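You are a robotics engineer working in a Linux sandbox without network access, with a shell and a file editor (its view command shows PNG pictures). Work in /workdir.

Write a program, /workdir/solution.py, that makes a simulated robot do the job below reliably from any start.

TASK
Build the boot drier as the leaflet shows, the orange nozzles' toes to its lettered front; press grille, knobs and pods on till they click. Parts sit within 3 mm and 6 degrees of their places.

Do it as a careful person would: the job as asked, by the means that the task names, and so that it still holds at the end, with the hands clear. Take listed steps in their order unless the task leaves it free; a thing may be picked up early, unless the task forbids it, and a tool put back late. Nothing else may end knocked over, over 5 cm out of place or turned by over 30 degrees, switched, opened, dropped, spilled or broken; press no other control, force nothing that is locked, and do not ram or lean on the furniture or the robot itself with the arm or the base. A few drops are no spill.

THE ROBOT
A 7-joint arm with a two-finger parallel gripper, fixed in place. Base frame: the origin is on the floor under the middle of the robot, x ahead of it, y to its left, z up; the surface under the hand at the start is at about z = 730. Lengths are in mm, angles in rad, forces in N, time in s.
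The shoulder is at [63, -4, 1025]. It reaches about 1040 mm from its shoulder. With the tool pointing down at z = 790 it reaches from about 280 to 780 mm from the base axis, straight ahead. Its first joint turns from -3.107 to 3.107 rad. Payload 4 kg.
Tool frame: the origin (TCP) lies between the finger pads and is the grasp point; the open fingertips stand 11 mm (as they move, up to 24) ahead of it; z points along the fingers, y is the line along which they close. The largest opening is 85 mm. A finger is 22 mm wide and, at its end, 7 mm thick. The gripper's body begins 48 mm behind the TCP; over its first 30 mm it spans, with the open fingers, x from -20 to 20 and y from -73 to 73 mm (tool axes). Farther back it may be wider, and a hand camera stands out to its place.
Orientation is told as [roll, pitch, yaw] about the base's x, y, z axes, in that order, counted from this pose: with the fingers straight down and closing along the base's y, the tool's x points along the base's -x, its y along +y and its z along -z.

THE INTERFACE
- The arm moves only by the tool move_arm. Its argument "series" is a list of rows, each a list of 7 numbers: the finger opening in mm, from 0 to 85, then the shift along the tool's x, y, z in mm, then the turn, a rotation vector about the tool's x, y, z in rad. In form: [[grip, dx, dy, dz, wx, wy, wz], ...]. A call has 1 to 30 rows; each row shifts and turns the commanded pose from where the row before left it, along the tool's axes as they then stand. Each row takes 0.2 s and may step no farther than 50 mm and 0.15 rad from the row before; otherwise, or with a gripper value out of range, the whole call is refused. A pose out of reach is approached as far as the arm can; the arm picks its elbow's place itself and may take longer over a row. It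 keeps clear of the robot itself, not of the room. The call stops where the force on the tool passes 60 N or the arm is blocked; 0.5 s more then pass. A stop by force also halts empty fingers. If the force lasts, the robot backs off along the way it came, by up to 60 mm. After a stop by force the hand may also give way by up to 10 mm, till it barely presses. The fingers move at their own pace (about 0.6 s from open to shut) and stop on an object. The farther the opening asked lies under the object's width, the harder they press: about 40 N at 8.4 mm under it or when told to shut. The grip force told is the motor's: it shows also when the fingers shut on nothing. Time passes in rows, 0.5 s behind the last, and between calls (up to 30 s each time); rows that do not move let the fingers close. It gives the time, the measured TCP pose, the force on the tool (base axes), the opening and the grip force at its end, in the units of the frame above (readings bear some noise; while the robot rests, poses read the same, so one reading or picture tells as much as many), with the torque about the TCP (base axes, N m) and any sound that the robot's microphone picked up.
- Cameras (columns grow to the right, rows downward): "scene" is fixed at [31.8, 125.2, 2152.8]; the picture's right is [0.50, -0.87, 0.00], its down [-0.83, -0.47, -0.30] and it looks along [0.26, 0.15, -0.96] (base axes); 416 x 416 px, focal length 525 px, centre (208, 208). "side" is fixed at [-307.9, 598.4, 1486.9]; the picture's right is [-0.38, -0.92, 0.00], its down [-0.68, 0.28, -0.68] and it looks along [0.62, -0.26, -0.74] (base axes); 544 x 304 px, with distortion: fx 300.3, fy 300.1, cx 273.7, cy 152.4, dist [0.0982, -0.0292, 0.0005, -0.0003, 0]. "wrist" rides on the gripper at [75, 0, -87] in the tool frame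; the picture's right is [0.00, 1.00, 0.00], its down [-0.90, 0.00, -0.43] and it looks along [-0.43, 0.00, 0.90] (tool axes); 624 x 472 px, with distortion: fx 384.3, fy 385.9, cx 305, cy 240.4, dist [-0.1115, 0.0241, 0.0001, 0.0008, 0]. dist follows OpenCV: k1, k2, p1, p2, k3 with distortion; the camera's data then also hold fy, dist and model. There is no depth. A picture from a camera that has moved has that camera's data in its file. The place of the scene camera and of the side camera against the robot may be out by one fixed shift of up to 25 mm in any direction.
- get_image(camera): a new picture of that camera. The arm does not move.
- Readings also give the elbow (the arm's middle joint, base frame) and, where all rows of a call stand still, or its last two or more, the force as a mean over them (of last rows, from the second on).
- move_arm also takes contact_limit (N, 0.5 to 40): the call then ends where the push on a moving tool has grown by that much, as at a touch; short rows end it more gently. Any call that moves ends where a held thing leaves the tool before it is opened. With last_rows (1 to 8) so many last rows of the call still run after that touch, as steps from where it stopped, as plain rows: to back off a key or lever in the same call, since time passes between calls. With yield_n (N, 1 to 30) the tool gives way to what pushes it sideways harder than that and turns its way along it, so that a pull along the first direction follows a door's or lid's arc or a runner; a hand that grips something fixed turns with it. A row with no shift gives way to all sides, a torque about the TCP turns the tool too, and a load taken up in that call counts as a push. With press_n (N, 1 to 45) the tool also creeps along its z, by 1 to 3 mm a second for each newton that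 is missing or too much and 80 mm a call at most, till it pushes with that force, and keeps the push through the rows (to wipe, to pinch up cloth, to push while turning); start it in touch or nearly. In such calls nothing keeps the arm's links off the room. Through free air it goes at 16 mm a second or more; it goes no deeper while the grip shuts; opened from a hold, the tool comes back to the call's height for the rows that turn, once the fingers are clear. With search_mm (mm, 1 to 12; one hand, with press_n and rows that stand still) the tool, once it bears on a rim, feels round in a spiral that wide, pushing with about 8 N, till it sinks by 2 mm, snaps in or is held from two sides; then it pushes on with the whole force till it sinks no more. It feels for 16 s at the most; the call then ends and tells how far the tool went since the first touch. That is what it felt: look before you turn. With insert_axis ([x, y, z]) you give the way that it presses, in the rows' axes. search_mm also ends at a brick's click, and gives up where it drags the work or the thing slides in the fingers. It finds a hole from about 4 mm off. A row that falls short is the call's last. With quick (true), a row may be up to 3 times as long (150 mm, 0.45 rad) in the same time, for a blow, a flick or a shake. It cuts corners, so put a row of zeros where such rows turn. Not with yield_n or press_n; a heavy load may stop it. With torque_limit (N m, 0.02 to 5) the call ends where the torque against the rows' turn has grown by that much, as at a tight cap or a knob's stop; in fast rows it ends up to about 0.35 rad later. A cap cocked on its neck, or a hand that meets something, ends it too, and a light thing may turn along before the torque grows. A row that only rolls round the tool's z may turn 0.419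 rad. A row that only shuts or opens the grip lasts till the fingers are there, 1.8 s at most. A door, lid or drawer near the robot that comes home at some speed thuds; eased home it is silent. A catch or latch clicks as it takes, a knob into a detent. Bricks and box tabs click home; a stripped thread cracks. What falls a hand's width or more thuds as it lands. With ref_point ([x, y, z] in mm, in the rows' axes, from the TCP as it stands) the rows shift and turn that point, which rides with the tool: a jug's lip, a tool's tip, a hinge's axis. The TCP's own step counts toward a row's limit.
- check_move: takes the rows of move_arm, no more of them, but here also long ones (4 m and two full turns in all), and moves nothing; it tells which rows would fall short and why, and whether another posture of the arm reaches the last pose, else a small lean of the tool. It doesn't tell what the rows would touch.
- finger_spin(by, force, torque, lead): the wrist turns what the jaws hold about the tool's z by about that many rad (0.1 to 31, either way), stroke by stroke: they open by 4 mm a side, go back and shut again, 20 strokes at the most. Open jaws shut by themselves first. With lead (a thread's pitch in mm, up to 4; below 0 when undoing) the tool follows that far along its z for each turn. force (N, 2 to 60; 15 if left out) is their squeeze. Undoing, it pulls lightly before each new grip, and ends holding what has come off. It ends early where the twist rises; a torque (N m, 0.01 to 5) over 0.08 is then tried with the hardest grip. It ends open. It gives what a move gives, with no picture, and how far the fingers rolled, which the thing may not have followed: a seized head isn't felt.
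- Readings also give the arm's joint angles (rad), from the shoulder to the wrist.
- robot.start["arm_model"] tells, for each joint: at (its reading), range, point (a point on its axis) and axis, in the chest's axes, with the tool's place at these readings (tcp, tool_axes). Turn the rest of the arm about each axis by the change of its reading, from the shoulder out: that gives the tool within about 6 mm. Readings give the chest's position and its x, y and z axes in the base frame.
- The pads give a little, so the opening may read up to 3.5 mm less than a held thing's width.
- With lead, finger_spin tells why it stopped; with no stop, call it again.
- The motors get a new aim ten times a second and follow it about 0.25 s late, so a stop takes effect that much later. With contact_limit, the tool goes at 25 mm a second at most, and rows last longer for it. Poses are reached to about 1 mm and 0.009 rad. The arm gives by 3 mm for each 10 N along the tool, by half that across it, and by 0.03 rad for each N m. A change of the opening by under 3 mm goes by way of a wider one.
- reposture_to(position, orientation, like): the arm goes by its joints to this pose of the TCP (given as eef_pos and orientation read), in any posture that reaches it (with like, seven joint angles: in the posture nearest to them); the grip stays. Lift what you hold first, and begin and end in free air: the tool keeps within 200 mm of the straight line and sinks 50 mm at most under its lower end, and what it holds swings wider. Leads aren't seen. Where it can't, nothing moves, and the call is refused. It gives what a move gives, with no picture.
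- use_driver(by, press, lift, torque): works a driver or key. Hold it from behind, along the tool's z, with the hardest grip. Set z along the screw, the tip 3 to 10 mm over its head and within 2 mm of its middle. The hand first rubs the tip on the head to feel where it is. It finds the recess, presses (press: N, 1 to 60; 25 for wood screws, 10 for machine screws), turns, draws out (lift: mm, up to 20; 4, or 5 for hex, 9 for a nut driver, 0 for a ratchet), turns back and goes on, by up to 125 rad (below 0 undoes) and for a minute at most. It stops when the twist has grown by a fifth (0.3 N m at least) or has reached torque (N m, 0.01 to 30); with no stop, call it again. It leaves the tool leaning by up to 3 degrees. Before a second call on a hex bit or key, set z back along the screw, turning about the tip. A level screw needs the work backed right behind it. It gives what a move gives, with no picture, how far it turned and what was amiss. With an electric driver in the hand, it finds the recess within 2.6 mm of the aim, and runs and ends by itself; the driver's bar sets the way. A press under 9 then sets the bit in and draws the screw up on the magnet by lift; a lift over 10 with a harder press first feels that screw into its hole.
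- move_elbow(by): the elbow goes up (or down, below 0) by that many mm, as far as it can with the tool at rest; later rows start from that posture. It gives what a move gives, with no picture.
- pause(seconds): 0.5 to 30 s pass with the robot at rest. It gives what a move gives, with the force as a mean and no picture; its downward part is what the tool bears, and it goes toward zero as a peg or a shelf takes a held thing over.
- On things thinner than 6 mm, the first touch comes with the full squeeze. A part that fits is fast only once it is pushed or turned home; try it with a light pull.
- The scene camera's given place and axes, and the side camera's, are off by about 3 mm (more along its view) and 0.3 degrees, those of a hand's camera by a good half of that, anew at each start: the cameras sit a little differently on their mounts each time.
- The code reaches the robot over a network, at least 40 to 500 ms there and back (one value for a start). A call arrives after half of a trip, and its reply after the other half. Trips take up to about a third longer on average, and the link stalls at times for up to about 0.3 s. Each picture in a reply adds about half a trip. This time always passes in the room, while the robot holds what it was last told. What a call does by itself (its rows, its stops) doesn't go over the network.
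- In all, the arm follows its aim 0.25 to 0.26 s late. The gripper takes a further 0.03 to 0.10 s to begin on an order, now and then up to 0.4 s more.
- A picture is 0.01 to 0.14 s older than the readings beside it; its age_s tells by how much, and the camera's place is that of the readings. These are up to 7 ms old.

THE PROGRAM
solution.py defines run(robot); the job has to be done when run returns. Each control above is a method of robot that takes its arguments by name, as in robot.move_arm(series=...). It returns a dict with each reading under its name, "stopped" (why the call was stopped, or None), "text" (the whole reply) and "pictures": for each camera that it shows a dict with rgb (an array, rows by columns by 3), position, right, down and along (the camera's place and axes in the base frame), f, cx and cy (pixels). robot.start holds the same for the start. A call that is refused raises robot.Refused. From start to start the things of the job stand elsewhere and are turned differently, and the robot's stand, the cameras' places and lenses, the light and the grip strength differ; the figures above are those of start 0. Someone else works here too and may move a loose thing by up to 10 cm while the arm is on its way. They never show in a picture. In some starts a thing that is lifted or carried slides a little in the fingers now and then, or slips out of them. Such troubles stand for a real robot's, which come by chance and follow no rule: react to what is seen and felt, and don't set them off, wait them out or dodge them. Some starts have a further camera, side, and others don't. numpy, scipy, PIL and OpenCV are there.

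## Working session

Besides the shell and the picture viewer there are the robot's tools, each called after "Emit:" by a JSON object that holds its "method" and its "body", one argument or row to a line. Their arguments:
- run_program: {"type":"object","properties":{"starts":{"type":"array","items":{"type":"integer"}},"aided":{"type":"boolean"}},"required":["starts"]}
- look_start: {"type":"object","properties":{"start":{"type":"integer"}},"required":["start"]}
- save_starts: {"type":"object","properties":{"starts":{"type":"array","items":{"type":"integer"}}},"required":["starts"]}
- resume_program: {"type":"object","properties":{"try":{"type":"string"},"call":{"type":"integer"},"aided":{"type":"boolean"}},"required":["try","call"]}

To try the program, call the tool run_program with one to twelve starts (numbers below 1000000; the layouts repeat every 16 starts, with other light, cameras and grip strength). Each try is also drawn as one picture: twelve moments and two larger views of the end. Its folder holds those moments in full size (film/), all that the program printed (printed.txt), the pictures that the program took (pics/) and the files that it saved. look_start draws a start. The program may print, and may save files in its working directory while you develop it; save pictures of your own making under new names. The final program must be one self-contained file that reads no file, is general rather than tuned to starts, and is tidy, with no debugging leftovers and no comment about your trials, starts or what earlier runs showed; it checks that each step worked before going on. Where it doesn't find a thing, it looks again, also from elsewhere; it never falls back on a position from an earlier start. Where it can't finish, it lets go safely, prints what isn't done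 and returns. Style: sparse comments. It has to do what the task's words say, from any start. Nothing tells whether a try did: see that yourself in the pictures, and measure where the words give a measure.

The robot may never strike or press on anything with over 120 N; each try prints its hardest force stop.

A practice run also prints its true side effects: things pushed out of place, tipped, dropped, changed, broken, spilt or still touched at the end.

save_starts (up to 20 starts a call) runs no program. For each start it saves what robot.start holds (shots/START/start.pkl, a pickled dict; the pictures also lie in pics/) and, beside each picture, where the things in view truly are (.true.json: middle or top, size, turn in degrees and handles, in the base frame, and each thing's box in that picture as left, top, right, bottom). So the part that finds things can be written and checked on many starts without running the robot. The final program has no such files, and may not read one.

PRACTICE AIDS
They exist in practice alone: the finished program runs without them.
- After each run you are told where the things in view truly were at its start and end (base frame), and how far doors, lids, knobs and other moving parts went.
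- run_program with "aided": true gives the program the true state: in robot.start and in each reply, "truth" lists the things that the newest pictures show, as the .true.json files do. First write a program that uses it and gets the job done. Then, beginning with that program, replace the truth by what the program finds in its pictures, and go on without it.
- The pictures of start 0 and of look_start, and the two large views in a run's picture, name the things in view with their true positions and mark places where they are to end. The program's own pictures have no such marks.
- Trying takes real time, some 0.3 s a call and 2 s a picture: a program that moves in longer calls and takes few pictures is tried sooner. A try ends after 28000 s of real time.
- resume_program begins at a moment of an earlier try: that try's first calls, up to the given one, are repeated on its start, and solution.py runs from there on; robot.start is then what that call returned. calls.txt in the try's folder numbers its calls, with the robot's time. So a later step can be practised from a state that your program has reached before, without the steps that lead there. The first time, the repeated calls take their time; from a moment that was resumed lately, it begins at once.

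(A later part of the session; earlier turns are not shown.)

```bash
cd /workdir && ls && ls src dev runs && wc -l src/*.py
```

```text
dev
pics
runs
shots
solution.py
src
start0
v
dev:
base0.pkl
bases.pkl
data.py
found16.pkl
found17.pkl
found18.pkl
found19.pkl
found20.pkl
found21.pkl
found22.pkl
found23.pkl
found24.pkl
found25.pkl
found26.pkl
found27.pkl
found28.pkl
found29.pkl
found30.pkl
found31.pkl
h.py
lib0.py
o1.txt
o2.txt
sol.py
t1.py
t10.py
t11.py
t12.py
t13.py
t14.py
t2.py
t3.py
t4.py
t5.py
t6.py
t7.py
t8.py
t9.py
vis0.py

runs:
002_start8
003_start0
004_start0
005_start0
006_start0
007_start16
007_start17
007_start18
007_start19
008_start20
008_start21
008_start22
008_start23
008_start24
008_start25
008_start26
008_start27
008_start28
008_start29
008_start30
008_start31

src:
p1_shapes.py
p2_vision.py
p3_find.py
p4_move.py
p5_plan.py
  227 src/p1_shapes.py
  257 src/p2_vision.py
  256 src/p3_find.py
  149 src/p4_move.py
  202 src/p5_plan.py
 1091 total
```

```bash
cd /workdir && cat src/p1_shapes.py
```

```text
"""Builds the boot drier: surveys the table with the wrist camera, then picks, fits and checks each part."""
import functools
import itertools

import cv2
import numpy as np
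from scipy import ndimage
from scipy.spatial.transform import Rotation

X, Y, Z = np.eye(3)
TAU = 2 * np.pi


def turn(vector):
    return Rotation.from_rotvec(vector).as_matrix()


def rotvec(R):
    return Rotation.from_matrix(R).as_rotvec()


def norm(v):
    return np.linalg.norm(v, axis=-1)


def angle(a, b):
    return np.arctan2(norm(np.cross(a, b)), (a * b).sum(-1))


def wrap(a):
    return (a + np.pi) % TAU - np.pi


def grid(*axes):
    return np.stack(np.meshgrid(*axes, indexing='ij'), -1).reshape(-1, len(axes)).astype(float)


# ---------------------------------------------------------------- shapes

CIRCLE = np.array([[np.cos(a), np.sin(a), 0] for a in np.arange(48) * TAU / 48])


def ring(r, z, at=(0, 0)):
    return CIRCLE * r + [at[0], at[1], z]


def lathe(*profile, at=(0, 0)):
    return np.vstack([ring(r, z, at) for r, z in profile])


def cylinder(r, z0, z1, at=(0, 0)):
    """A solid is (middle, half sizes, radius): a box whose upright edges are rounded."""
    return np.array([at[0], at[1], (z0 + z1) / 2]), np.array([0, 0, (z1 - z0) / 2]), r


def box(x0, x1, y0, y1, z0, z1, r=0.0):
    low, high = np.array([x0, y0, z0], float), np.array([x1, y1, z1], float)
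    return (low + high) / 2, (high - low) / 2 - [r, r, 0], r


class Shape:
    """Convex pieces give the silhouette, marks are (curve, side it shows to[, rim it shows through])."""

    def __init__(self, pieces, solids, marks=(), colour='stud'):
        self.pieces, self.solids, self.marks, self.colour = pieces, solids, list(marks), colour


class Kind(Shape):
    """A part with its foot at the origin.

    grips: (height on the axis, width, reach of the fingertips past that point).
    rings: (height, dark radii, light radii) of the pattern that tells one end from the other.
    """

    def __init__(self, name, colour, pieces, solids, marks, grips, clicks=False, round_=True, rings=None):
        super().__init__(pieces, solids, marks, colour)
        self.name, self.grips, self.clicks, self.round, self.rings = name, grips, clicks, round_, rings
        self.height = max(p[:, 2].max() for p in pieces)
        self.radius, self.corners = solids[0][2], np.vstack(pieces)[::4]


def pipe(name, colour, height, grip):
    neck = height - 20
    return Kind(name, colour,
                [lathe((19.5, 0), (19.5, 25)), lathe((17.3, 25), (17.3, neck)),
                 lathe((15.4, neck), (15.4, height - 1.5), (14, height))],
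                [cylinder(19.5, 0, 25), cylinder(17.3, 25, neck), cylinder(15.4, neck, height)],
                [(ring(12, height), 1), (ring(16, 0), -1)], [(grip, 34.6, 12)])


def knob(name, colour):
    return Kind(name, colour, [lathe((13.8, 0), (13.8, 17), (12.8, 18))], [cylinder(14, 0, 18)],
                [(ring(13, 18), 1), (ring(14, 0), -1)], [(12, 28, 8)], clicks=True,
                rings=(0, [0.5, 1.5], [5.5, 7]))


def boot_head():
    sections = zip([-35.4, -33.1, -26.5, -15, 2.3, 21.5, 39, 50.3, 56.9, 59.4],
                   [6.5, 11.9, 16, 19, 20.3, 19.9, 18, 14.8, 10.9, 7],
                   [4.5, 10.3, 13.6, 14.6, 13.8, 12.3, 9.6, 7.1, 5, 3.3])
    return np.vstack([np.c_[np.full(48, x), CIRCLE[:, 0] * w, 51.9 + 0.1 * x + CIRCLE[:, 1] * h]
                      for x, w, h in sections])


BLUE_KNOB, RED_KNOB = knob('blue knob', 'blue'), knob('red knob', 'red')
FILTER = Kind('filter', 'yellow', [lathe((17.4, 0), (18.2, 1), (18.2, 17), (17.4, 18))], [cylinder(18.2, 0, 18)],
              [(ring(17.7, 17.7), 1), (ring(17.7, 0.3), -1)], [(15, 36, 4)])
POD = Kind('pod', 'purple', [lathe((10, 0), (11, 1), (11, 31), (10, 32))], [cylinder(11, 0, 32)],
           [(ring(10.4, 31.3), 1), (ring(10.4, 0.7), -1)], [(22, 22, 7)], clicks=True,
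           rings=(32, [2.4, 5.9], [4.2, 8.2]))
GRILLE = Kind('grille', 'pale', [lathe((26, 0), (26, 21), (25, 22))], [cylinder(26, 0, 22)],
              [(ring(25.8, 21), 1), (ring(26, 0), -1)], [(13, 52, 8)], clicks=True,
              rings=(22, [5, 10, 15, 20], [7.5, 12.5, 17.5, 22.5]))
RISER = pipe('riser', 'black', 95, 60)
EXTENSION = pipe('extension', 'grey', 75, 42)
CUP = Kind('cup', 'sky', [lathe((29, 0), (29, 16))], [cylinder(29, 0, 16)],
           [(ring(29, 16), 1), (ring(26.1, 16), 1), (ring(18, 3), 1, ring(26.1, 16)), (ring(29, 0), -1),
            (ring(18, 0), -1)], [(12, 58, 6)])
CONE = Kind('cone', 'pale', [lathe((19.5, 0), (19.5, 25)), lathe((18.4, 25), (10, 76), (7.3, 79), (3, 82))],
            [cylinder(19.5, 0, 25), cylinder(18.4, 25, 45), cylinder(15, 45, 65), cylinder(12, 65, 82)],
            [], [(20, 39, 6)])
BOOT = Kind('boot', 'orange', [lathe((19.5, 0), (19.5, 25)), lathe((17.1, 25), (17.1, 48)), boot_head()],
            [cylinder(19.5, 0, 25), cylinder(17.1, 25, 45), box(-35, 30, -20, 20, 39, 66, 17),
             box(10, 60, -18, 18, 47, 66, 15)],
            [], [(52, 40, 12), (14, 39, 8)], round_=False)

# The base's frame: origin on its top in the middle of the filter ring, the lettered front toward -y.
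FRONT, REAR = [(-135, -45), (135, -45)], [(-70, 48), (70, 48)]
SOCKETS, HEAT, TIME = [(-145, 55), (145, 55)], (-48, -58), (48, -58)
BASE_HEIGHT, TRAY_HEIGHT, TABLE_Z = 54.5, 12, 730
STUDS = ([(15.4, 20, at) for at in FRONT + REAR] + [(15, 12, at) for at in SOCKETS]
         + [(21.8, 9.5, (0, 0)), (3, 12.5, HEAT), (3, 12.5, TIME)])
BASE = Shape([lathe((r, 0), (r, h - 1), (r - 1, h), at=at) for r, h, at in STUDS[:7]],
             [box(-175, 175, -85, 85, -BASE_HEIGHT, 0)] + [cylinder(r, 0, h, at) for r, h, at in STUDS],
             [(ring(12.7, 20, at), 1) for at in FRONT + REAR] + [(ring(11.3, 12, at), 1) for at in SOCKETS]
             + [(ring(19, 9.5), 1)])


class Body:
    """A shape at a pose."""

    def __init__(self, shape, p, R=np.eye(3)):
        self.shape, self.p, self.R = shape, np.array(p, float), np.array(R, float)
        self.score = 0.0

    def world(self, points):
        return np.asarray(points) @ self.R.T + self.p

    def local(self, points):
        return (points - self.p) @ self.R

    def carried(self, p, R):
        """This body, given in a frame, with that frame at a pose."""
        return Body(self.shape, p + R @ self.p, R @ self.R)

    def seen_from(self, p, R):
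        return Body(self.shape, (self.p - p) @ R, R.T @ self.R)

    def holder(self, hold):
        """The pose of the frame in which this body has the pose of hold."""
        R = self.R @ hold.R.T
        return self.p - R @ hold.p, R

    @property
    def middle(self):
        return self.world(Z * self.shape.height / 2)

    @property
    def lean(self):
        return angle(self.R[:, 2], Z)

    def distance(self, points):
        q, best = self.local(points), np.inf
        for middle, half, r in self.shape.solids:
            d = np.abs(q - middle) - half
            side = np.hypot(np.maximum(d[..., 0], 0), np.maximum(d[..., 1], 0)) - r
            side = side + np.minimum(np.maximum(d[..., 0], d[..., 1]), 0)
            outside = np.hypot(np.maximum(side, 0), np.maximum(d[..., 2], 0))
            best = np.minimum(best, outside + np.minimum(np.maximum(side, d[..., 2]), 0))
        return best


def distance(bodies, points):
    best = np.full(points.shape[:-1], 1e3)
    for body in bodies:
        best = np.minimum(best, body.distance(points))
    return best


# ---------------------------------------------------------------- the hand

DOWN = np.diag([-1.0, 1.0, -1.0])
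CAMERA = np.array([75.0, 0, -87])
SIGHT = np.array([-0.43, 0, 0.903])


def tip_ahead(opening):
    return 24.6 - 57.15 + np.sqrt(57.15 ** 2 - (opening / 2 - 5) ** 2)


def finger_sections(opening):
    """The convex pieces of one finger as (half width along x, outline in the tool's y and z)."""
    y, z = opening / 2, tip_ahead(opening)
    return [(11, np.array([(y, z), (y + 7, z), (y + 13, z - 18), (y + 15, z - 38), (y, z - 38)])),
            (14, np.array([(y + 4, z - 34), (y + 16, z - 34), (y + 31, z - 48), (y + 31, z - 58), (y + 4, z - 50)])),
            (20, np.array([(y + 31, z - 46), (y + 19, z - 46), (8, -72), (8, -90), (66, -90)]))]


def finger_pieces(opening):
    return [np.array([(sx * half, sy * y, z) for y, z in section for sx in (-1, 1)])
            for half, section in finger_sections(opening) for sy in (-1, 1)]


@functools.lru_cache(maxsize=None)
def hand_points(opening, width):
    """Points on the hand and wrist at an opening; the tips stand as far ahead as they will on that width."""
    points = [grid(np.linspace(-20, 20, 5), np.linspace(-20, 20, 5), [-48]),
              grid([52, 76, 100], np.linspace(-44, 44, 5), [-76, -122])]
    points += [ring(r, z)[::4] for r, z in [(38, -75), (38, -110)] + [(48, z) for z in range(-150, -380, -45)]]
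    for (half, section), step in zip(finger_sections(opening), (7, 12, 18)):
        rim = np.vstack([np.linspace(a, b, int(norm(b - a) / step) + 1, endpoint=False)
                         for a, b in zip(section, np.roll(section, -1, 0))])
        rim[:, 1] += tip_ahead(width) - tip_ahead(opening)
        for x, side in grid(np.linspace(-half, half, 5 if step == 7 else 3), [-1, 1]):
            points.append(np.c_[np.full(len(rim), x), rim * [side, 1]])
    return np.vstack(points)
```

```bash
cd /workdir && cat src/p2_vision.py
```

```text
# ---------------------------------------------------------------- pictures

# Hues as (log R/G, log B/G) against the tray's felt; neutral things differ by their log brightness against it.
HUES = dict(felt=[(0, 0)], neutral=[(0.21, 0.12)], wood=[(0.42, -0.19), (0.32, -0.08), (0.47, -0.28)],
            purple=[(0.41, 0.45)], yellow=[(0.3, -0.62), (0.26, -0.42)], orange=[(0.66, -0.3), (0.9, -0.5)],
            sky=[(-0.08, 0.3), (-0.25, 0.36)], red=[(0.8, 0.05), (1.2, 0.05)], blue=[(-0.25, 0.62), (-0.5, 0.75)])
SHADES = dict(stud=(-9, -0.62), black=(-9, -0.4), grey=(-0.85, 0.55), pale=(-0.5, 9), white=(-0.1, 9))


def hue_lead(name):
    """A table over all hues of how much nearer each lies to this hue than to any other."""
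    hues = grid(np.arange(200), np.arange(200)).reshape(200, 200, 1, 2) / 50 - 2
    gaps = {key: norm(hues - HUES[key]).min(2) for key in HUES}
    own = gaps.pop(name)
    return (np.min(list(gaps.values()), 0) - own).astype(np.float32)


LEADS = {name: hue_lead(name) for name in HUES}


def felt_mask(rgb):
    log = np.log(cv2.GaussianBlur(np.asarray(rgb, np.float32), (0, 0), 1) + 8)
    green = log[..., 1] - log[..., 0]
    return (green > 0.12) & (green < 0.45) & (log[..., 1] - log[..., 2] > 0.04) & (log[..., 1] > 3.75)


class Eye:
    """What is learned about a camera: its mounting error (mm, mrad) and how the felt looks to it."""

    def __init__(self):
        self.error, self.felt = np.zeros(6), None


class View:
    def __init__(self, picture, eye, hand=None):
        self.rgb = np.asarray(picture['rgb'], np.uint8)
        self.given = np.array(picture['position'], float)
        u, _, vt = np.linalg.svd(np.array([picture['right'], picture['down'], picture['along']], float))
        self.given_axes = u @ vt
        self.focal = np.array([picture['f'], picture.get('fy', picture['f'])], float)
        self.centre = np.array([picture['cx'], picture['cy']], float)
        self.lens = np.array(picture.get('dist', np.zeros(5)), float)
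        self.smooth = cv2.GaussianBlur(self.rgb.astype(np.float32), (0, 0), 0.7)
        self.eye, self.cache, self.used = eye, {}, None
        self.open = np.zeros(self.rgb.shape[:2], np.uint8)
        self.open[4:-4, 4:-4] = 1
        if hand is not None:
            p, R, opening = hand
            for piece in finger_pieces(opening):
                corners = np.clip(self.project(piece @ R.T + p), -3000, 3000).astype(np.int32)
                cv2.fillConvexPoly(self.open, cv2.convexHull(corners), 0)
            self.open = cv2.erode(self.open, np.ones((7, 7), np.uint8))

    def pose(self):
        error = self.eye.error
        if self.used is not error:
            self.used = error
            self.posed = self.given + error[:3] @ self.given_axes, turn(-error[3:] / 1000) @ self.given_axes
        return self.posed

    def project(self, points):
        position, axes = self.pose()
        q = (points - position) @ axes.T
        depth = np.maximum(q[..., 2], 5)
        x, y = q[..., 0] / depth, q[..., 1] / depth
        r2 = np.minimum(x * x + y * y, 2)
        k1, k2, p1, p2, k3 = self.lens
        gain = 1 + r2 * (k1 + r2 * (k2 + r2 * k3)) + 2 * p1 * y + 2 * p2 * x
        return np.stack([x * gain + p2 * r2, y * gain + p1 * r2], -1) * self.focal + self.centre

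    def on_plane(self, uv, z):
        K = np.array([[self.focal[0], 0, self.centre[0]], [0, self.focal[1], self.centre[1]], [0, 0, 1]])
        xy = cv2.undistortPoints(np.array(uv, float).reshape(-1, 1, 2), K, self.lens).reshape(-1, 2)
        position, axes = self.pose()
        rays = np.c_[xy, np.ones(len(xy))] @ axes
        return position + rays * ((z - position[2]) / np.minimum(rays[:, 2], -1e-3))[:, None]

    @staticmethod
    def sample(image, uv):
        flat = np.asarray(uv, np.float32).reshape(-1, 2)
        rows = np.resize(flat, (len(flat) // 512 + 1, 512, 2))
        values = cv2.remap(image, rows, None, cv2.INTER_LINEAR)
        return values.reshape(-1, *image.shape[2:])[:len(flat)].reshape(uv.shape[:-1] + image.shape[2:])

    def shows(self, uv):
        return self.sample(self.open, uv) > 0

    def tones(self):
        if 'tones' not in self.cache:
            log = np.log(self.smooth + 8) - self.eye.felt.astype(np.float32)
            self.cache['tones'] = np.dstack([log[..., 0] - log[..., 1], log[..., 2] - log[..., 1], log.mean(2)])
        return self.cache['tones']

    def colour(self, name):
        """How well each pixel fits a named colour, from 0 to 1."""
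        if name not in self.cache:
            a, b, light = cv2.split(self.tones())
            lead = cv2.remap(LEADS['neutral' if name in SHADES else name], (b + 2) * 50, (a + 2) * 50,
                             cv2.INTER_LINEAR, borderMode=cv2.BORDER_REPLICATE)
            if name in SHADES:
                low, high = SHADES[name]
                lead = np.minimum(lead + np.clip(-0.3 * light - 0.1, 0, 0.15),
                                  0.4 * np.minimum(light - low, high - light))
            self.cache[name] = np.clip(lead / 0.12 + 0.5, 0, 1)
        return self.cache[name]

    def edges(self, uv, normals, reach, colour, bounds):
        """Offset along each normal to the likeliest edge, and its strength; bounds have the colour inside."""
        steps = np.arange(-reach - 2, reach + 2.01, 0.25)
        lines = uv[:, None] + steps[:, None] * normals[:, None]
        across = normals[:, None, ::-1] * [1, -1]
        profile = sum(self.sample(self.smooth, lines + k * across) for k in (-1, 0, 1)) / 3
        slope, steps = norm(profile[:, 12:-4] - profile[:, 4:-12]), steps[8:-8]
        own = self.sample(self.colour(colour), lines)
        bounding = np.where(bounds[:, None], 0.25 + np.maximum(own[:, :-16] - own[:, 16:], 0), 1)
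        peaks = slope >= ndimage.maximum_filter1d(slope, 5, axis=1)
        level = profile[:, 8:-8].mean(2) + 30
        best = (peaks * bounding * slope / (0.6 * level + slope) * np.exp(-0.6 * (steps / reach) ** 2)).argmax(1)
        each = np.arange(len(best))
        weight = np.maximum(slope - 0.7 * slope[each, best, None], 0) * (np.abs(steps - steps[best, None]) < 1.1)
        return (weight * steps).sum(1) / (weight.sum(1) + 1e-9), slope[each, best] / level[each, best]


def trace(points, uv, step):
    """Evenly spaced samples on a closed convex curve in the picture: places in space, pixels, outward normals."""
    edge = np.roll(uv, -1, 0) - uv
    length = norm(edge) + 1e-9
    run = np.r_[0, np.cumsum(length)]
    at = np.linspace(0, run[-1], int(np.clip(run[-1] / step, 12, 400)), endpoint=False)
    i = np.searchsorted(run, at, 'right') - 1
    t = ((at - run[i]) / length[i])[:, None]
    normals = edge[i, ::-1] * [1, -1] / length[i, None]
    pixels = uv[i] + edge[i] * t
    normals *= np.sign(((pixels - uv.mean(0)) * normals).sum())
    return points[i] * (1 - t) + points[(i + 1) % len(uv)] * t, pixels, normals


def outline(view, body, hiding=(), step=3.0, marks=True):
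    """Visible edge points of a body, their normals in the picture, which bound it, and the share that shows."""
    camera, hulls, found = view.pose()[0], [], []
    for piece in body.shape.pieces:
        points = body.world(piece)
        uv = view.project(points)
        order = cv2.convexHull(uv.astype(np.float32), returnPoints=False)[:, 0]
        hulls.append(trace(points[order], uv[order], step))

    def outside(uv, hull):
        return (uv @ hull[2].T - (hull[1] * hull[2]).sum(1)).max(1)

    for hull in hulls:
        points, uv, normals = hull
        keep = np.all([outside(uv, other) > 0.3 for other in hulls if other is not hull] + [uv[:, 0] < np.inf], 0)
        found.append((points[keep], normals[keep], keep[keep]))
    for curve, side, *window in body.shape.marks if marks else ():
        points = body.world(curve)
        if angle(camera - body.world(curve.mean(0)), side * body.R[:, 2]) < 1.25:
            points, uv, normals = trace(points, view.project(points), step)
            keep = np.min([outside(uv, hull) for hull in hulls], 0) < -1.5
            for rim in map(body.world, window):
                keep &= outside(uv, trace(rim, view.project(rim), step)) < -2
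            found.append((points[keep], normals[keep], ~keep[keep]))
    points, normals, bounds = (np.concatenate(v) for v in zip(*found))
    keep = view.shows(view.project(points))
    if len(hiding) and keep.any():
        rays = camera - points
        sight = points[:, None] + rays[:, None] / norm(rays)[:, None, None] * np.geomspace(3, 170, 22)[:, None]
        keep &= distance(hiding, sight).min(1) > -0.5
    return points[keep], normals[keep], bounds[keep], keep.mean()


def edge_terms(view, body, hiding, reach):
    """Edge points, their offsets in pixels from the edges seen, the offsets' gradients in space, and weights."""
    points, normals, bounds, _ = outline(view, body, hiding)
    if len(points) == 0:
        return points, np.zeros(0), points, np.zeros(0)
    uv = view.project(points)
    offset, strength = view.edges(uv, normals, reach, body.shape.colour, bounds)
    slope = np.stack([((view.project(points + 0.01 * e) - uv) * normals).sum(1) / 0.01 for e in (X, Y, Z)], 1)
    return points, offset, slope, np.clip(strength / 0.15, 0, 1) ** 2


def tightness(body, views, hiding=()):
    """The share of a body's edges that lie right on edges in the pictures."""
    _, offset, slope, weight = (np.concatenate(v) for v in zip(*(edge_terms(v, body, hiding, 3) for v in views)))
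    slack = np.maximum(0.9, 0.7 * norm(slope))
    return (np.sqrt(weight) * np.exp(-(offset / slack) ** 2)).sum() / (len(offset) + 3)


def solve(J, offset, weight, reach, spread, drift):
    """One robust least-squares step under a Gaussian prior, from which the estimate has drifted so far."""
    prior, step = np.diag(1 / np.asarray(spread, float) ** 2), np.zeros(J.shape[1])
    for scale in (0.7, 0.45, 0.3, 0.3):
        w = weight / (1 + ((offset - J @ step) / (scale * reach)) ** 2) ** 2 / 3
        step = np.linalg.solve(J.T @ (J * w[:, None]) + prior, J.T @ (w * offset) - prior @ drift)
    return step


def refine(body, views, spread, hiding=(), reaches=(6, 4, 3, 2, 2), axes=np.eye(3), pivot=None, eye_spread=None):
    """Fits a body to the pictures' edges; spread is its freedom (mm, rad) along and about the axes."""
    fitted = Body(body.shape, body.p, body.R)
    pivot = np.zeros(3) if pivot is None else body.local(pivot)
    eye, drift = views[0].eye, np.zeros(6)
    for reach in reaches:
        rows, centre = [], fitted.world(pivot)
        for view in views:
            points, offset, slope, weight = edge_terms(view, fitted, hiding, reach)
            J = np.c_[slope @ axes, np.cross(points - centre, slope) @ axes]
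            if eye_spread is not None:
                camera, M = view.pose()
                J = np.c_[J, -slope @ M.T, -np.cross(points - camera, slope) @ M.T / 1000]
            rows.append((J, offset, weight))
        J, offset, weight = (np.concatenate(v) for v in zip(*rows))
        if eye_spread is None:
            step = solve(J, offset, weight, reach, spread, drift)
        else:
            step = solve(J, offset, weight, reach, np.r_[spread, eye_spread], np.r_[drift, eye.error])
            eye.error = eye.error + step[6:]
        drift = drift + step[:6]
        fitted.R = turn(axes @ step[3:6]) @ fitted.R
        fitted.p = centre + axes @ step[:3] - fitted.R @ pivot
    return fitted


def match(body, views, hiding=(), shifts=np.zeros((1, 3)), margin=2.0):
    """For each shift of a body, how well its outline encloses its colour (0 to 1); also how much of it is seen."""
    total, seen = np.zeros(len(shifts)), 0.0
    for view in views:
        points, normals, _, share = outline(view, body, hiding, 5.0, marks=False)
        if share < 0.3:
            continue
        own = view.colour(body.shape.colour)
        uv = view.project(points + shifts[:, None])
        inner, outer = uv - margin * normals, uv + margin * normals
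        contrast = norm((view.sample(view.tones(), inner) - view.sample(view.tones(), outer)) * [1.5, 1.5, 1])
        filled = np.maximum(view.sample(own, inner), view.sample(own, inner - margin * normals))
        total += share * (filled * np.clip(contrast / 0.3, 0, 1) * view.shows(uv)).mean(1)
        seen += share
    return total / max(seen, 1e-6), seen


def plan_view(views, name, cells, z):
    """A colour as the views agree on it at height z over a grid of cells; also how many views show each cell."""
    points = np.dstack([cells, np.broadcast_to(z, cells.shape[:2])])
    total, count = np.zeros(cells.shape[:2], np.float32), np.zeros(cells.shape[:2], np.float32)
    for view in views:
        uv = view.project(points)
        shown = view.shows(uv)
        total += shown * view.sample(view.colour(name), uv)
        count += shown
    return total / np.maximum(count, 1), count


def cells_about(centre, half, step):
    axis = np.arange(-half, half + 0.01, step)
    return grid(axis, axis).reshape(len(axis), len(axis), 2) + centre[:2]
```

```bash
cd /workdir && cat src/p3_find.py
```

```text
# ---------------------------------------------------------------- finding things

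SURE, LIKELY = 0.66, 0.42


def upright(yaw):
    return turn(Z * yaw)


def find_tray(views):
    cells = cells_about(np.array([300.0, 0]), 900, 3)
    felt, count = plan_view(views, 'felt', cells, TABLE_Z + TRAY_HEIGHT)
    mask = ndimage.binary_opening((felt > 0.5) & (count > 1))
    if mask.sum() < 3000:
        return None
    labels = ndimage.label(ndimage.binary_dilation(mask, iterations=8))[0]
    spots = cells[mask & (labels == np.bincount(labels[mask]).argmax())]
    centre, size, degrees = cv2.minAreaRect(spots.astype(np.float32))
    R = upright(np.radians(degrees + 90 * (size[1] > size[0])))
    R = R if R[:2, 1] @ centre > 0 else R @ upright(np.pi)
    a, b = max(size) / 2, min(size) / 2 + 2
    solids = [box(-a, a, -b, b, -30, 0), box(a - 1, a + 15, -b, b, -30, 15), box(-a - 15, -a + 1, -b, b, -30, 15)]
    return Body(Shape([], solids), [*centre, TABLE_Z + TRAY_HEIGHT], R)


def vote(image, cells, z, shape, spots, weights, yaws):
    """The body whose weighted spots gather most from a plan view, with that mean as its score."""
    best, step = None, cells[1, 0, 0] - cells[0, 0, 0]
    for yaw in yaws:
        offsets = np.round(np.array(spots) @ upright(yaw)[:2, :2].T / step).astype(int)
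        votes = sum(w * np.roll(image, -o, (0, 1)) for o, w in zip(offsets, weights)) / len(spots)
        if best is None or votes.max() > best.score:
            best = Body(shape, [*cells.reshape(-1, 2)[votes.argmax()], z], upright(yaw))
            best.score = votes.max()
    return best


def find_base(views, tray):
    """Looks for the pattern of the base's black studs."""
    cells, top = cells_about(tray.p, 420, 3), tray.p[2] + BASE_HEIGHT
    black = plan_view(views, 'stud', cells, top + 9)[0]
    studs = np.minimum(cv2.GaussianBlur(black, (0, 0), 2.7) - cv2.GaussianBlur(black, (0, 0), 8), 0.25)
    base = vote(studs, cells, top, BASE, FRONT + REAR + SOCKETS, np.ones(6), np.arange(0, TAU, 0.035))
    if base.score < 0.1:
        return None
    shifts, tried = grid(*[np.arange(-6, 6.1, 1.5)] * 2, np.arange(-6, 6.1, 3)), []
    for yaw in (-0.02, 0, 0.02):
        turned = Body(BASE, base.p, upright(yaw) @ base.R)
        score = match(turned, views, (), shifts, 1.5)[0]
        turned.p, turned.score = turned.p + shifts[score.argmax()], score.max()
        tried.append(turned)
    return refine(max(tried, key=lambda body: body.score), views, [5, 5, 5, 0.003, 0.003, 0.1], (), (4, 3, 3, 2))


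def find_leaflet(views, tray):
    """Looks for the white lower edge of the leaflet, which leans away behind the tray."""
    cells, table = cells_about(tray.world([0, 280, 0]), 330, 3), tray.p[2] - TRAY_HEIGHT
    white = cv2.GaussianBlur(plan_view(views, 'white', cells, table + 2)[0], (0, 0), 0.7)
    along = np.linspace(-203, 203, 12)
    spots = [(x, 4) for x in along] + [(x, -4) for x in along] + [(x, 4) for x in (-222, -215, 215, 222)]
    shape = Shape([], [box(-214, 214, 0, 300, -90, 2)])
    leaflet = vote(white, cells, table, shape, spots, [1] * 12 + [-1] * 16,
                   rotvec(tray.R)[2] + np.arange(-0.6, 0.6, 0.015))
    leaflet.R = leaflet.R @ turn(X * np.radians(61))
    return leaflet if leaflet.score > 0.15 else None


def find_table(views, tray):
    """The table, closed in by a wall wherever its wood ends beside or behind the tray."""
    steps, (a, b, _) = np.arange(20, 700, 4.0), tray.shape.solids[0][1]

    def end(start, way, across):
        cells = tray.world(np.add(start, np.multiply.outer(steps, way))[:, None] + np.multiply.outer(*across))
        wood, count = plan_view(views, 'wood', cells[..., :2], tray.p[2] - TRAY_HEIGHT)
        ended = ((wood > 0.5) | (count == 0)).mean(1) < 0.15
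        return steps[ended.argmax()] if ended.any() else steps[-1]

    left, right = (a + end(side * a * X, side * X, (np.linspace(-b, b, 30), Y)) for side in (-1, 1))
    rear = b + end(b * Y, Y, (np.linspace(-a, a, 60), X))
    solids = [box(-left, right, -b - 60, rear, -90, 0)]
    for gap, low in ((0, -90), (62, 235)):  # higher up, fittings may stand out from a wall
        solids += [box(-left, right, rear - gap, 3000, low, 2000), box(-3000, gap - left, -900, 900, low, 2000),
                   box(right - gap, 3000, -900, 900, low, 2000)]
    return Body(Shape([], solids), tray.p - Z * TRAY_HEIGHT, tray.R)


class World:
    def __init__(self, views, tray, base):
        self.tray, self.base = tray, base
        self.table, self.leaflet = find_table(views, tray), find_leaflet(views, tray)
        self.loose, self.placed = [], {}

    def furniture(self):
        return [body for body in (self.table, self.tray, self.base, self.leaflet) if body]

    def bodies(self, without=None):
        return [b for b in self.furniture() + self.loose + list(self.placed.values()) if b is not without]

    def screens(self, body):
        """The bodies that may hide this one."""
        near = [b for b in self.loose + list(self.placed.values()) if b is not body and norm(b.p - body.p) < 190]
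        return near + [b for b in (self.base, self.tray, self.leaflet) if b and b.distance(body.p) < 120]

    def floor(self, xy):
        """Height of the surface that a thing at these places rests on."""
        points = np.concatenate([xy[..., :2], np.zeros(xy.shape[:-1] + (1,))], -1)
        z = np.full(xy.shape[:-1], self.table.p[2])
        for body in (self.tray, self.base):
            points[..., 2] = body.p[2]
            inside = (np.abs(body.local(points)[..., :2]) < body.shape.solids[0][1][:2]).all(-1)
            z = np.where(inside, body.p[2], z)
        return z

    def on_table(self, xy):
        points = np.concatenate([xy, np.full(xy.shape[:-1] + (1,), self.table.p[2])], -1)
        middle, half, _ = self.table.shape.solids[0]
        inside = (np.abs(self.table.local(points) - middle)[..., :2] < half[:2]).all(-1)
        return inside & (self.leaflet.distance(points + 20 * Z) > 0 if self.leaflet else True)

    def stands(self, part):
        return part.lean < 0.01 and abs(part.p[2] - self.floor(part.p)) < 3


def resting_turns(kind, fallen):
    yaws = [upright(yaw) for yaw in np.arange(20) * TAU / 20]
    if not fallen:
        return [np.eye(3)] if kind.round else yaws
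    if not kind.round:
        return [R @ turn(X * side * 1.57) for R in yaws for side in (-1, 1)]
    leaning = [R @ turn(X * 0.5) for R in yaws[::2]] if kind.height < 40 else []
    return leaning + [R @ turn(X * 1.6) for R in yaws] + [turn(X * np.pi)] * (kind.rings is None)


def flipped(part):
    return Body(part.shape, part.world(Z * part.shape.height), part.R @ turn(X * np.pi))


def ring_evidence(part, views, screens):
    """Above zero where the views show the part's ring pattern at the end that should bear it."""
    z, dark, light = part.shape.rings
    face, total = part.world(Z * z), 0.0
    for view in views:
        ray = view.pose()[0] - face
        facing = ray @ part.R[:, 2] / norm(ray) * (1 if z else -1)
        uv = [view.project(part.world(np.vstack([ring(r, z) for r in radii]))) for radii in (dark, light)]
        free = distance(screens, face + np.outer(np.geomspace(4, 170, 22), ray / norm(ray))).min() > 0
        if facing > 0.45 and norm(ray) < 290 and free and view.shows(uv[1]).all():
            low, high = (view.sample(view.tones(), spots)[:, 2].mean() for spots in uv)
            total += (np.clip((high - low) / 0.08, 0, 1) - 0.5) * facing ** 2 * (200 / norm(ray)) ** 2
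    return total


def end_evidence(part, views, screens):
    return ring_evidence(part, views, screens) - ring_evidence(flipped(part), views, screens)


def fit_part(part, views, world, screens):
    """Refines a part's pose, prefers it standing on its floor where that fits as well, and scores it."""
    views = [view for view in views if outline(view, part, screens)[3] > 0.3]
    if not views:
        return Body(part.shape, part.p, part.R)
    spin = 1e-4 if part.shape.round else 0.2
    best = refine(part, views, [8, 8, 5, 0.15, 0.15, spin], screens, (5, 4, 3, 2, 2), part.R, part.middle)
    if part.shape.rings and end_evidence(best, views, screens) < 0:
        best = flipped(best)
    tight = tightness(best, views, screens)
    if best.lean < 0.5:
        heading = np.arctan2(best.R[1, 0], best.R[0, 0])
        level = Body(part.shape, [*best.middle[:2], world.floor(best.middle)], upright(heading))
        level = refine(level, views, [8, 8, 0.2, 1e-4, 1e-4, spin], screens, (4, 3, 2))
        level_tight = tightness(level, views, screens)
        if level_tight > tight - 0.09 or (best.lean < 0.1 and abs(best.p[2] - level.p[2]) < 2):
            best, tight = level, max(tight, level_tight)
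    score, seen = match(best, views, screens)
    best.score = score[0] * min(1, 0.45 + 0.75 * tight) * min(1, 0.7 + 0.15 * seen)
    return best


def try_place(kind, spot, views, world, fallen):
    """The likeliest parts of a kind about a place, standing or fallen."""
    span = min(12 + kind.height / 3 * (fallen or not kind.round), 36)
    offsets = cells_about(np.zeros(2), span, span / 6).reshape(-1, 2)
    shifts = np.c_[offsets, world.floor(spot + offsets)]
    views = [v for v in views if v.shows(v.project(np.r_[spot, world.floor(spot) + 15]))]
    views = sorted(views, key=lambda v: norm(v.given[:2] - spot))[:5]
    tried, screens = [], world.screens(Body(kind, [*spot, world.floor(spot)]))
    for R in resting_turns(kind, fallen):
        corners = kind.corners @ R.T
        middle = (corners.min(0) + corners.max(0)) / 2
        part = Body(kind, [*(spot - middle[:2]), -corners[:, 2].min()], R)
        part.p[2] += np.median(shifts[:, 2])
        lifts = shifts - Z * np.median(shifts[:, 2])
        score = match(part, views, screens, lifts, margin=2.5)[0]
        part.p, part.score = part.p + lifts[score.argmax()], score.max()
        tried.append(part)
    tried = sorted(tried, key=lambda part: -part.score)[:3]
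    return [fit_part(part, views, world, screens) for part in tried
            if part.score > max(0.2, 0.75 * tried[0].score)]


def colour_spots(kind, views, world, centre, half):
    """Places where the views agree on a kind's colour, the best first."""
    cells = cells_about(centre, half, 4)
    floor = world.floor(cells)
    colour, count = plan_view(views, kind.colour, cells, floor + min(kind.height / 2, 18))
    colour = colour * world.on_table(cells) * (count >= min(2, len(views)))
    blob = cv2.GaussianBlur(colour, (0, 0), kind.radius / 6) - cv2.GaussianBlur(colour, (0, 0), kind.radius / 2)
    peaks = (blob == ndimage.maximum_filter(blob, 9)) & (blob > 0.09)
    return cells[peaks][np.argsort(-blob[peaks])]


def overlap(a, b):
    return min(u.distance(v.world([solid[0] for solid in v.shape.solids])).min() for u, v in ((a, b), (b, a))) < 1


def find_parts(wanted, views, world, centre, half):
    """Adds to the world's loose parts what the views show of the wanted {kind: number}."""
    spots = {kind: colour_spots(kind, views, world, centre, half) for kind in wanted if wanted[kind] > 0}
    known, found, tried = world.loose + list(world.placed.values()), [], []
    for fallen in (False, True):
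        sure = [part for part in found if part.score > SURE]
        for kind in spots:
            if sum(part.shape is kind for part in sure) < wanted[kind]:
                free = [s for s in spots[kind] if distance(known + sure, np.r_[s, world.floor(s) + 10]) > 4]
                for spot in free[:wanted[kind] + 9]:
                    tried += try_place(kind, spot, views, world, fallen)
        found = []
        for part in sorted(tried, key=lambda part: -part.score - 0.08 * world.stands(part)):
            room = sum(other.shape is part.shape for other in found) < wanted[part.shape]
            if room and part.score > LIKELY and not any(overlap(part, other) for other in known + found):
                found.append(part)
    world.loose += found
    return found


def fit_held(hold, view, p, R):
    """Measures a gripped part in the tool's frame; it can have slid or swung between the pads only."""
    part, tried = hold.carried(p, R), []
    pivot, shifts = p + R @ Z * 10, grid(np.arange(-12, 12.1, 1.5), [0], np.arange(-8, 16.1, 4)) @ R.T
    for swing in np.arange(-0.3, 0.31, 0.06):
        swung = part.seen_from(pivot, R).carried(pivot, R @ turn(Y * swing))
        score = match(swung, [view], (), shifts, 3.0)[0] - 0.002 * norm(shifts) - 0.1 * abs(swing)
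        swung.p, swung.score = swung.p + shifts[score.argmax()], score.max()
        tried.append(swung)
    fits = []
    for start in [part] + sorted(tried, key=lambda body: -body.score)[:3]:
        fitted = refine(start, [view], [3, 0.4, 2, 0.006, 0.04, 0.02], (), (7, 5, 4, 3, 2.5), R, pivot)
        fitted.score = tightness(fitted, [view])
        fits.append(fitted)
    best = max(fits, key=lambda body: body.score + 0.06 * (body is fits[0]))
    hold = best.seen_from(p, R)
    hold.score = best.score
    return hold
```

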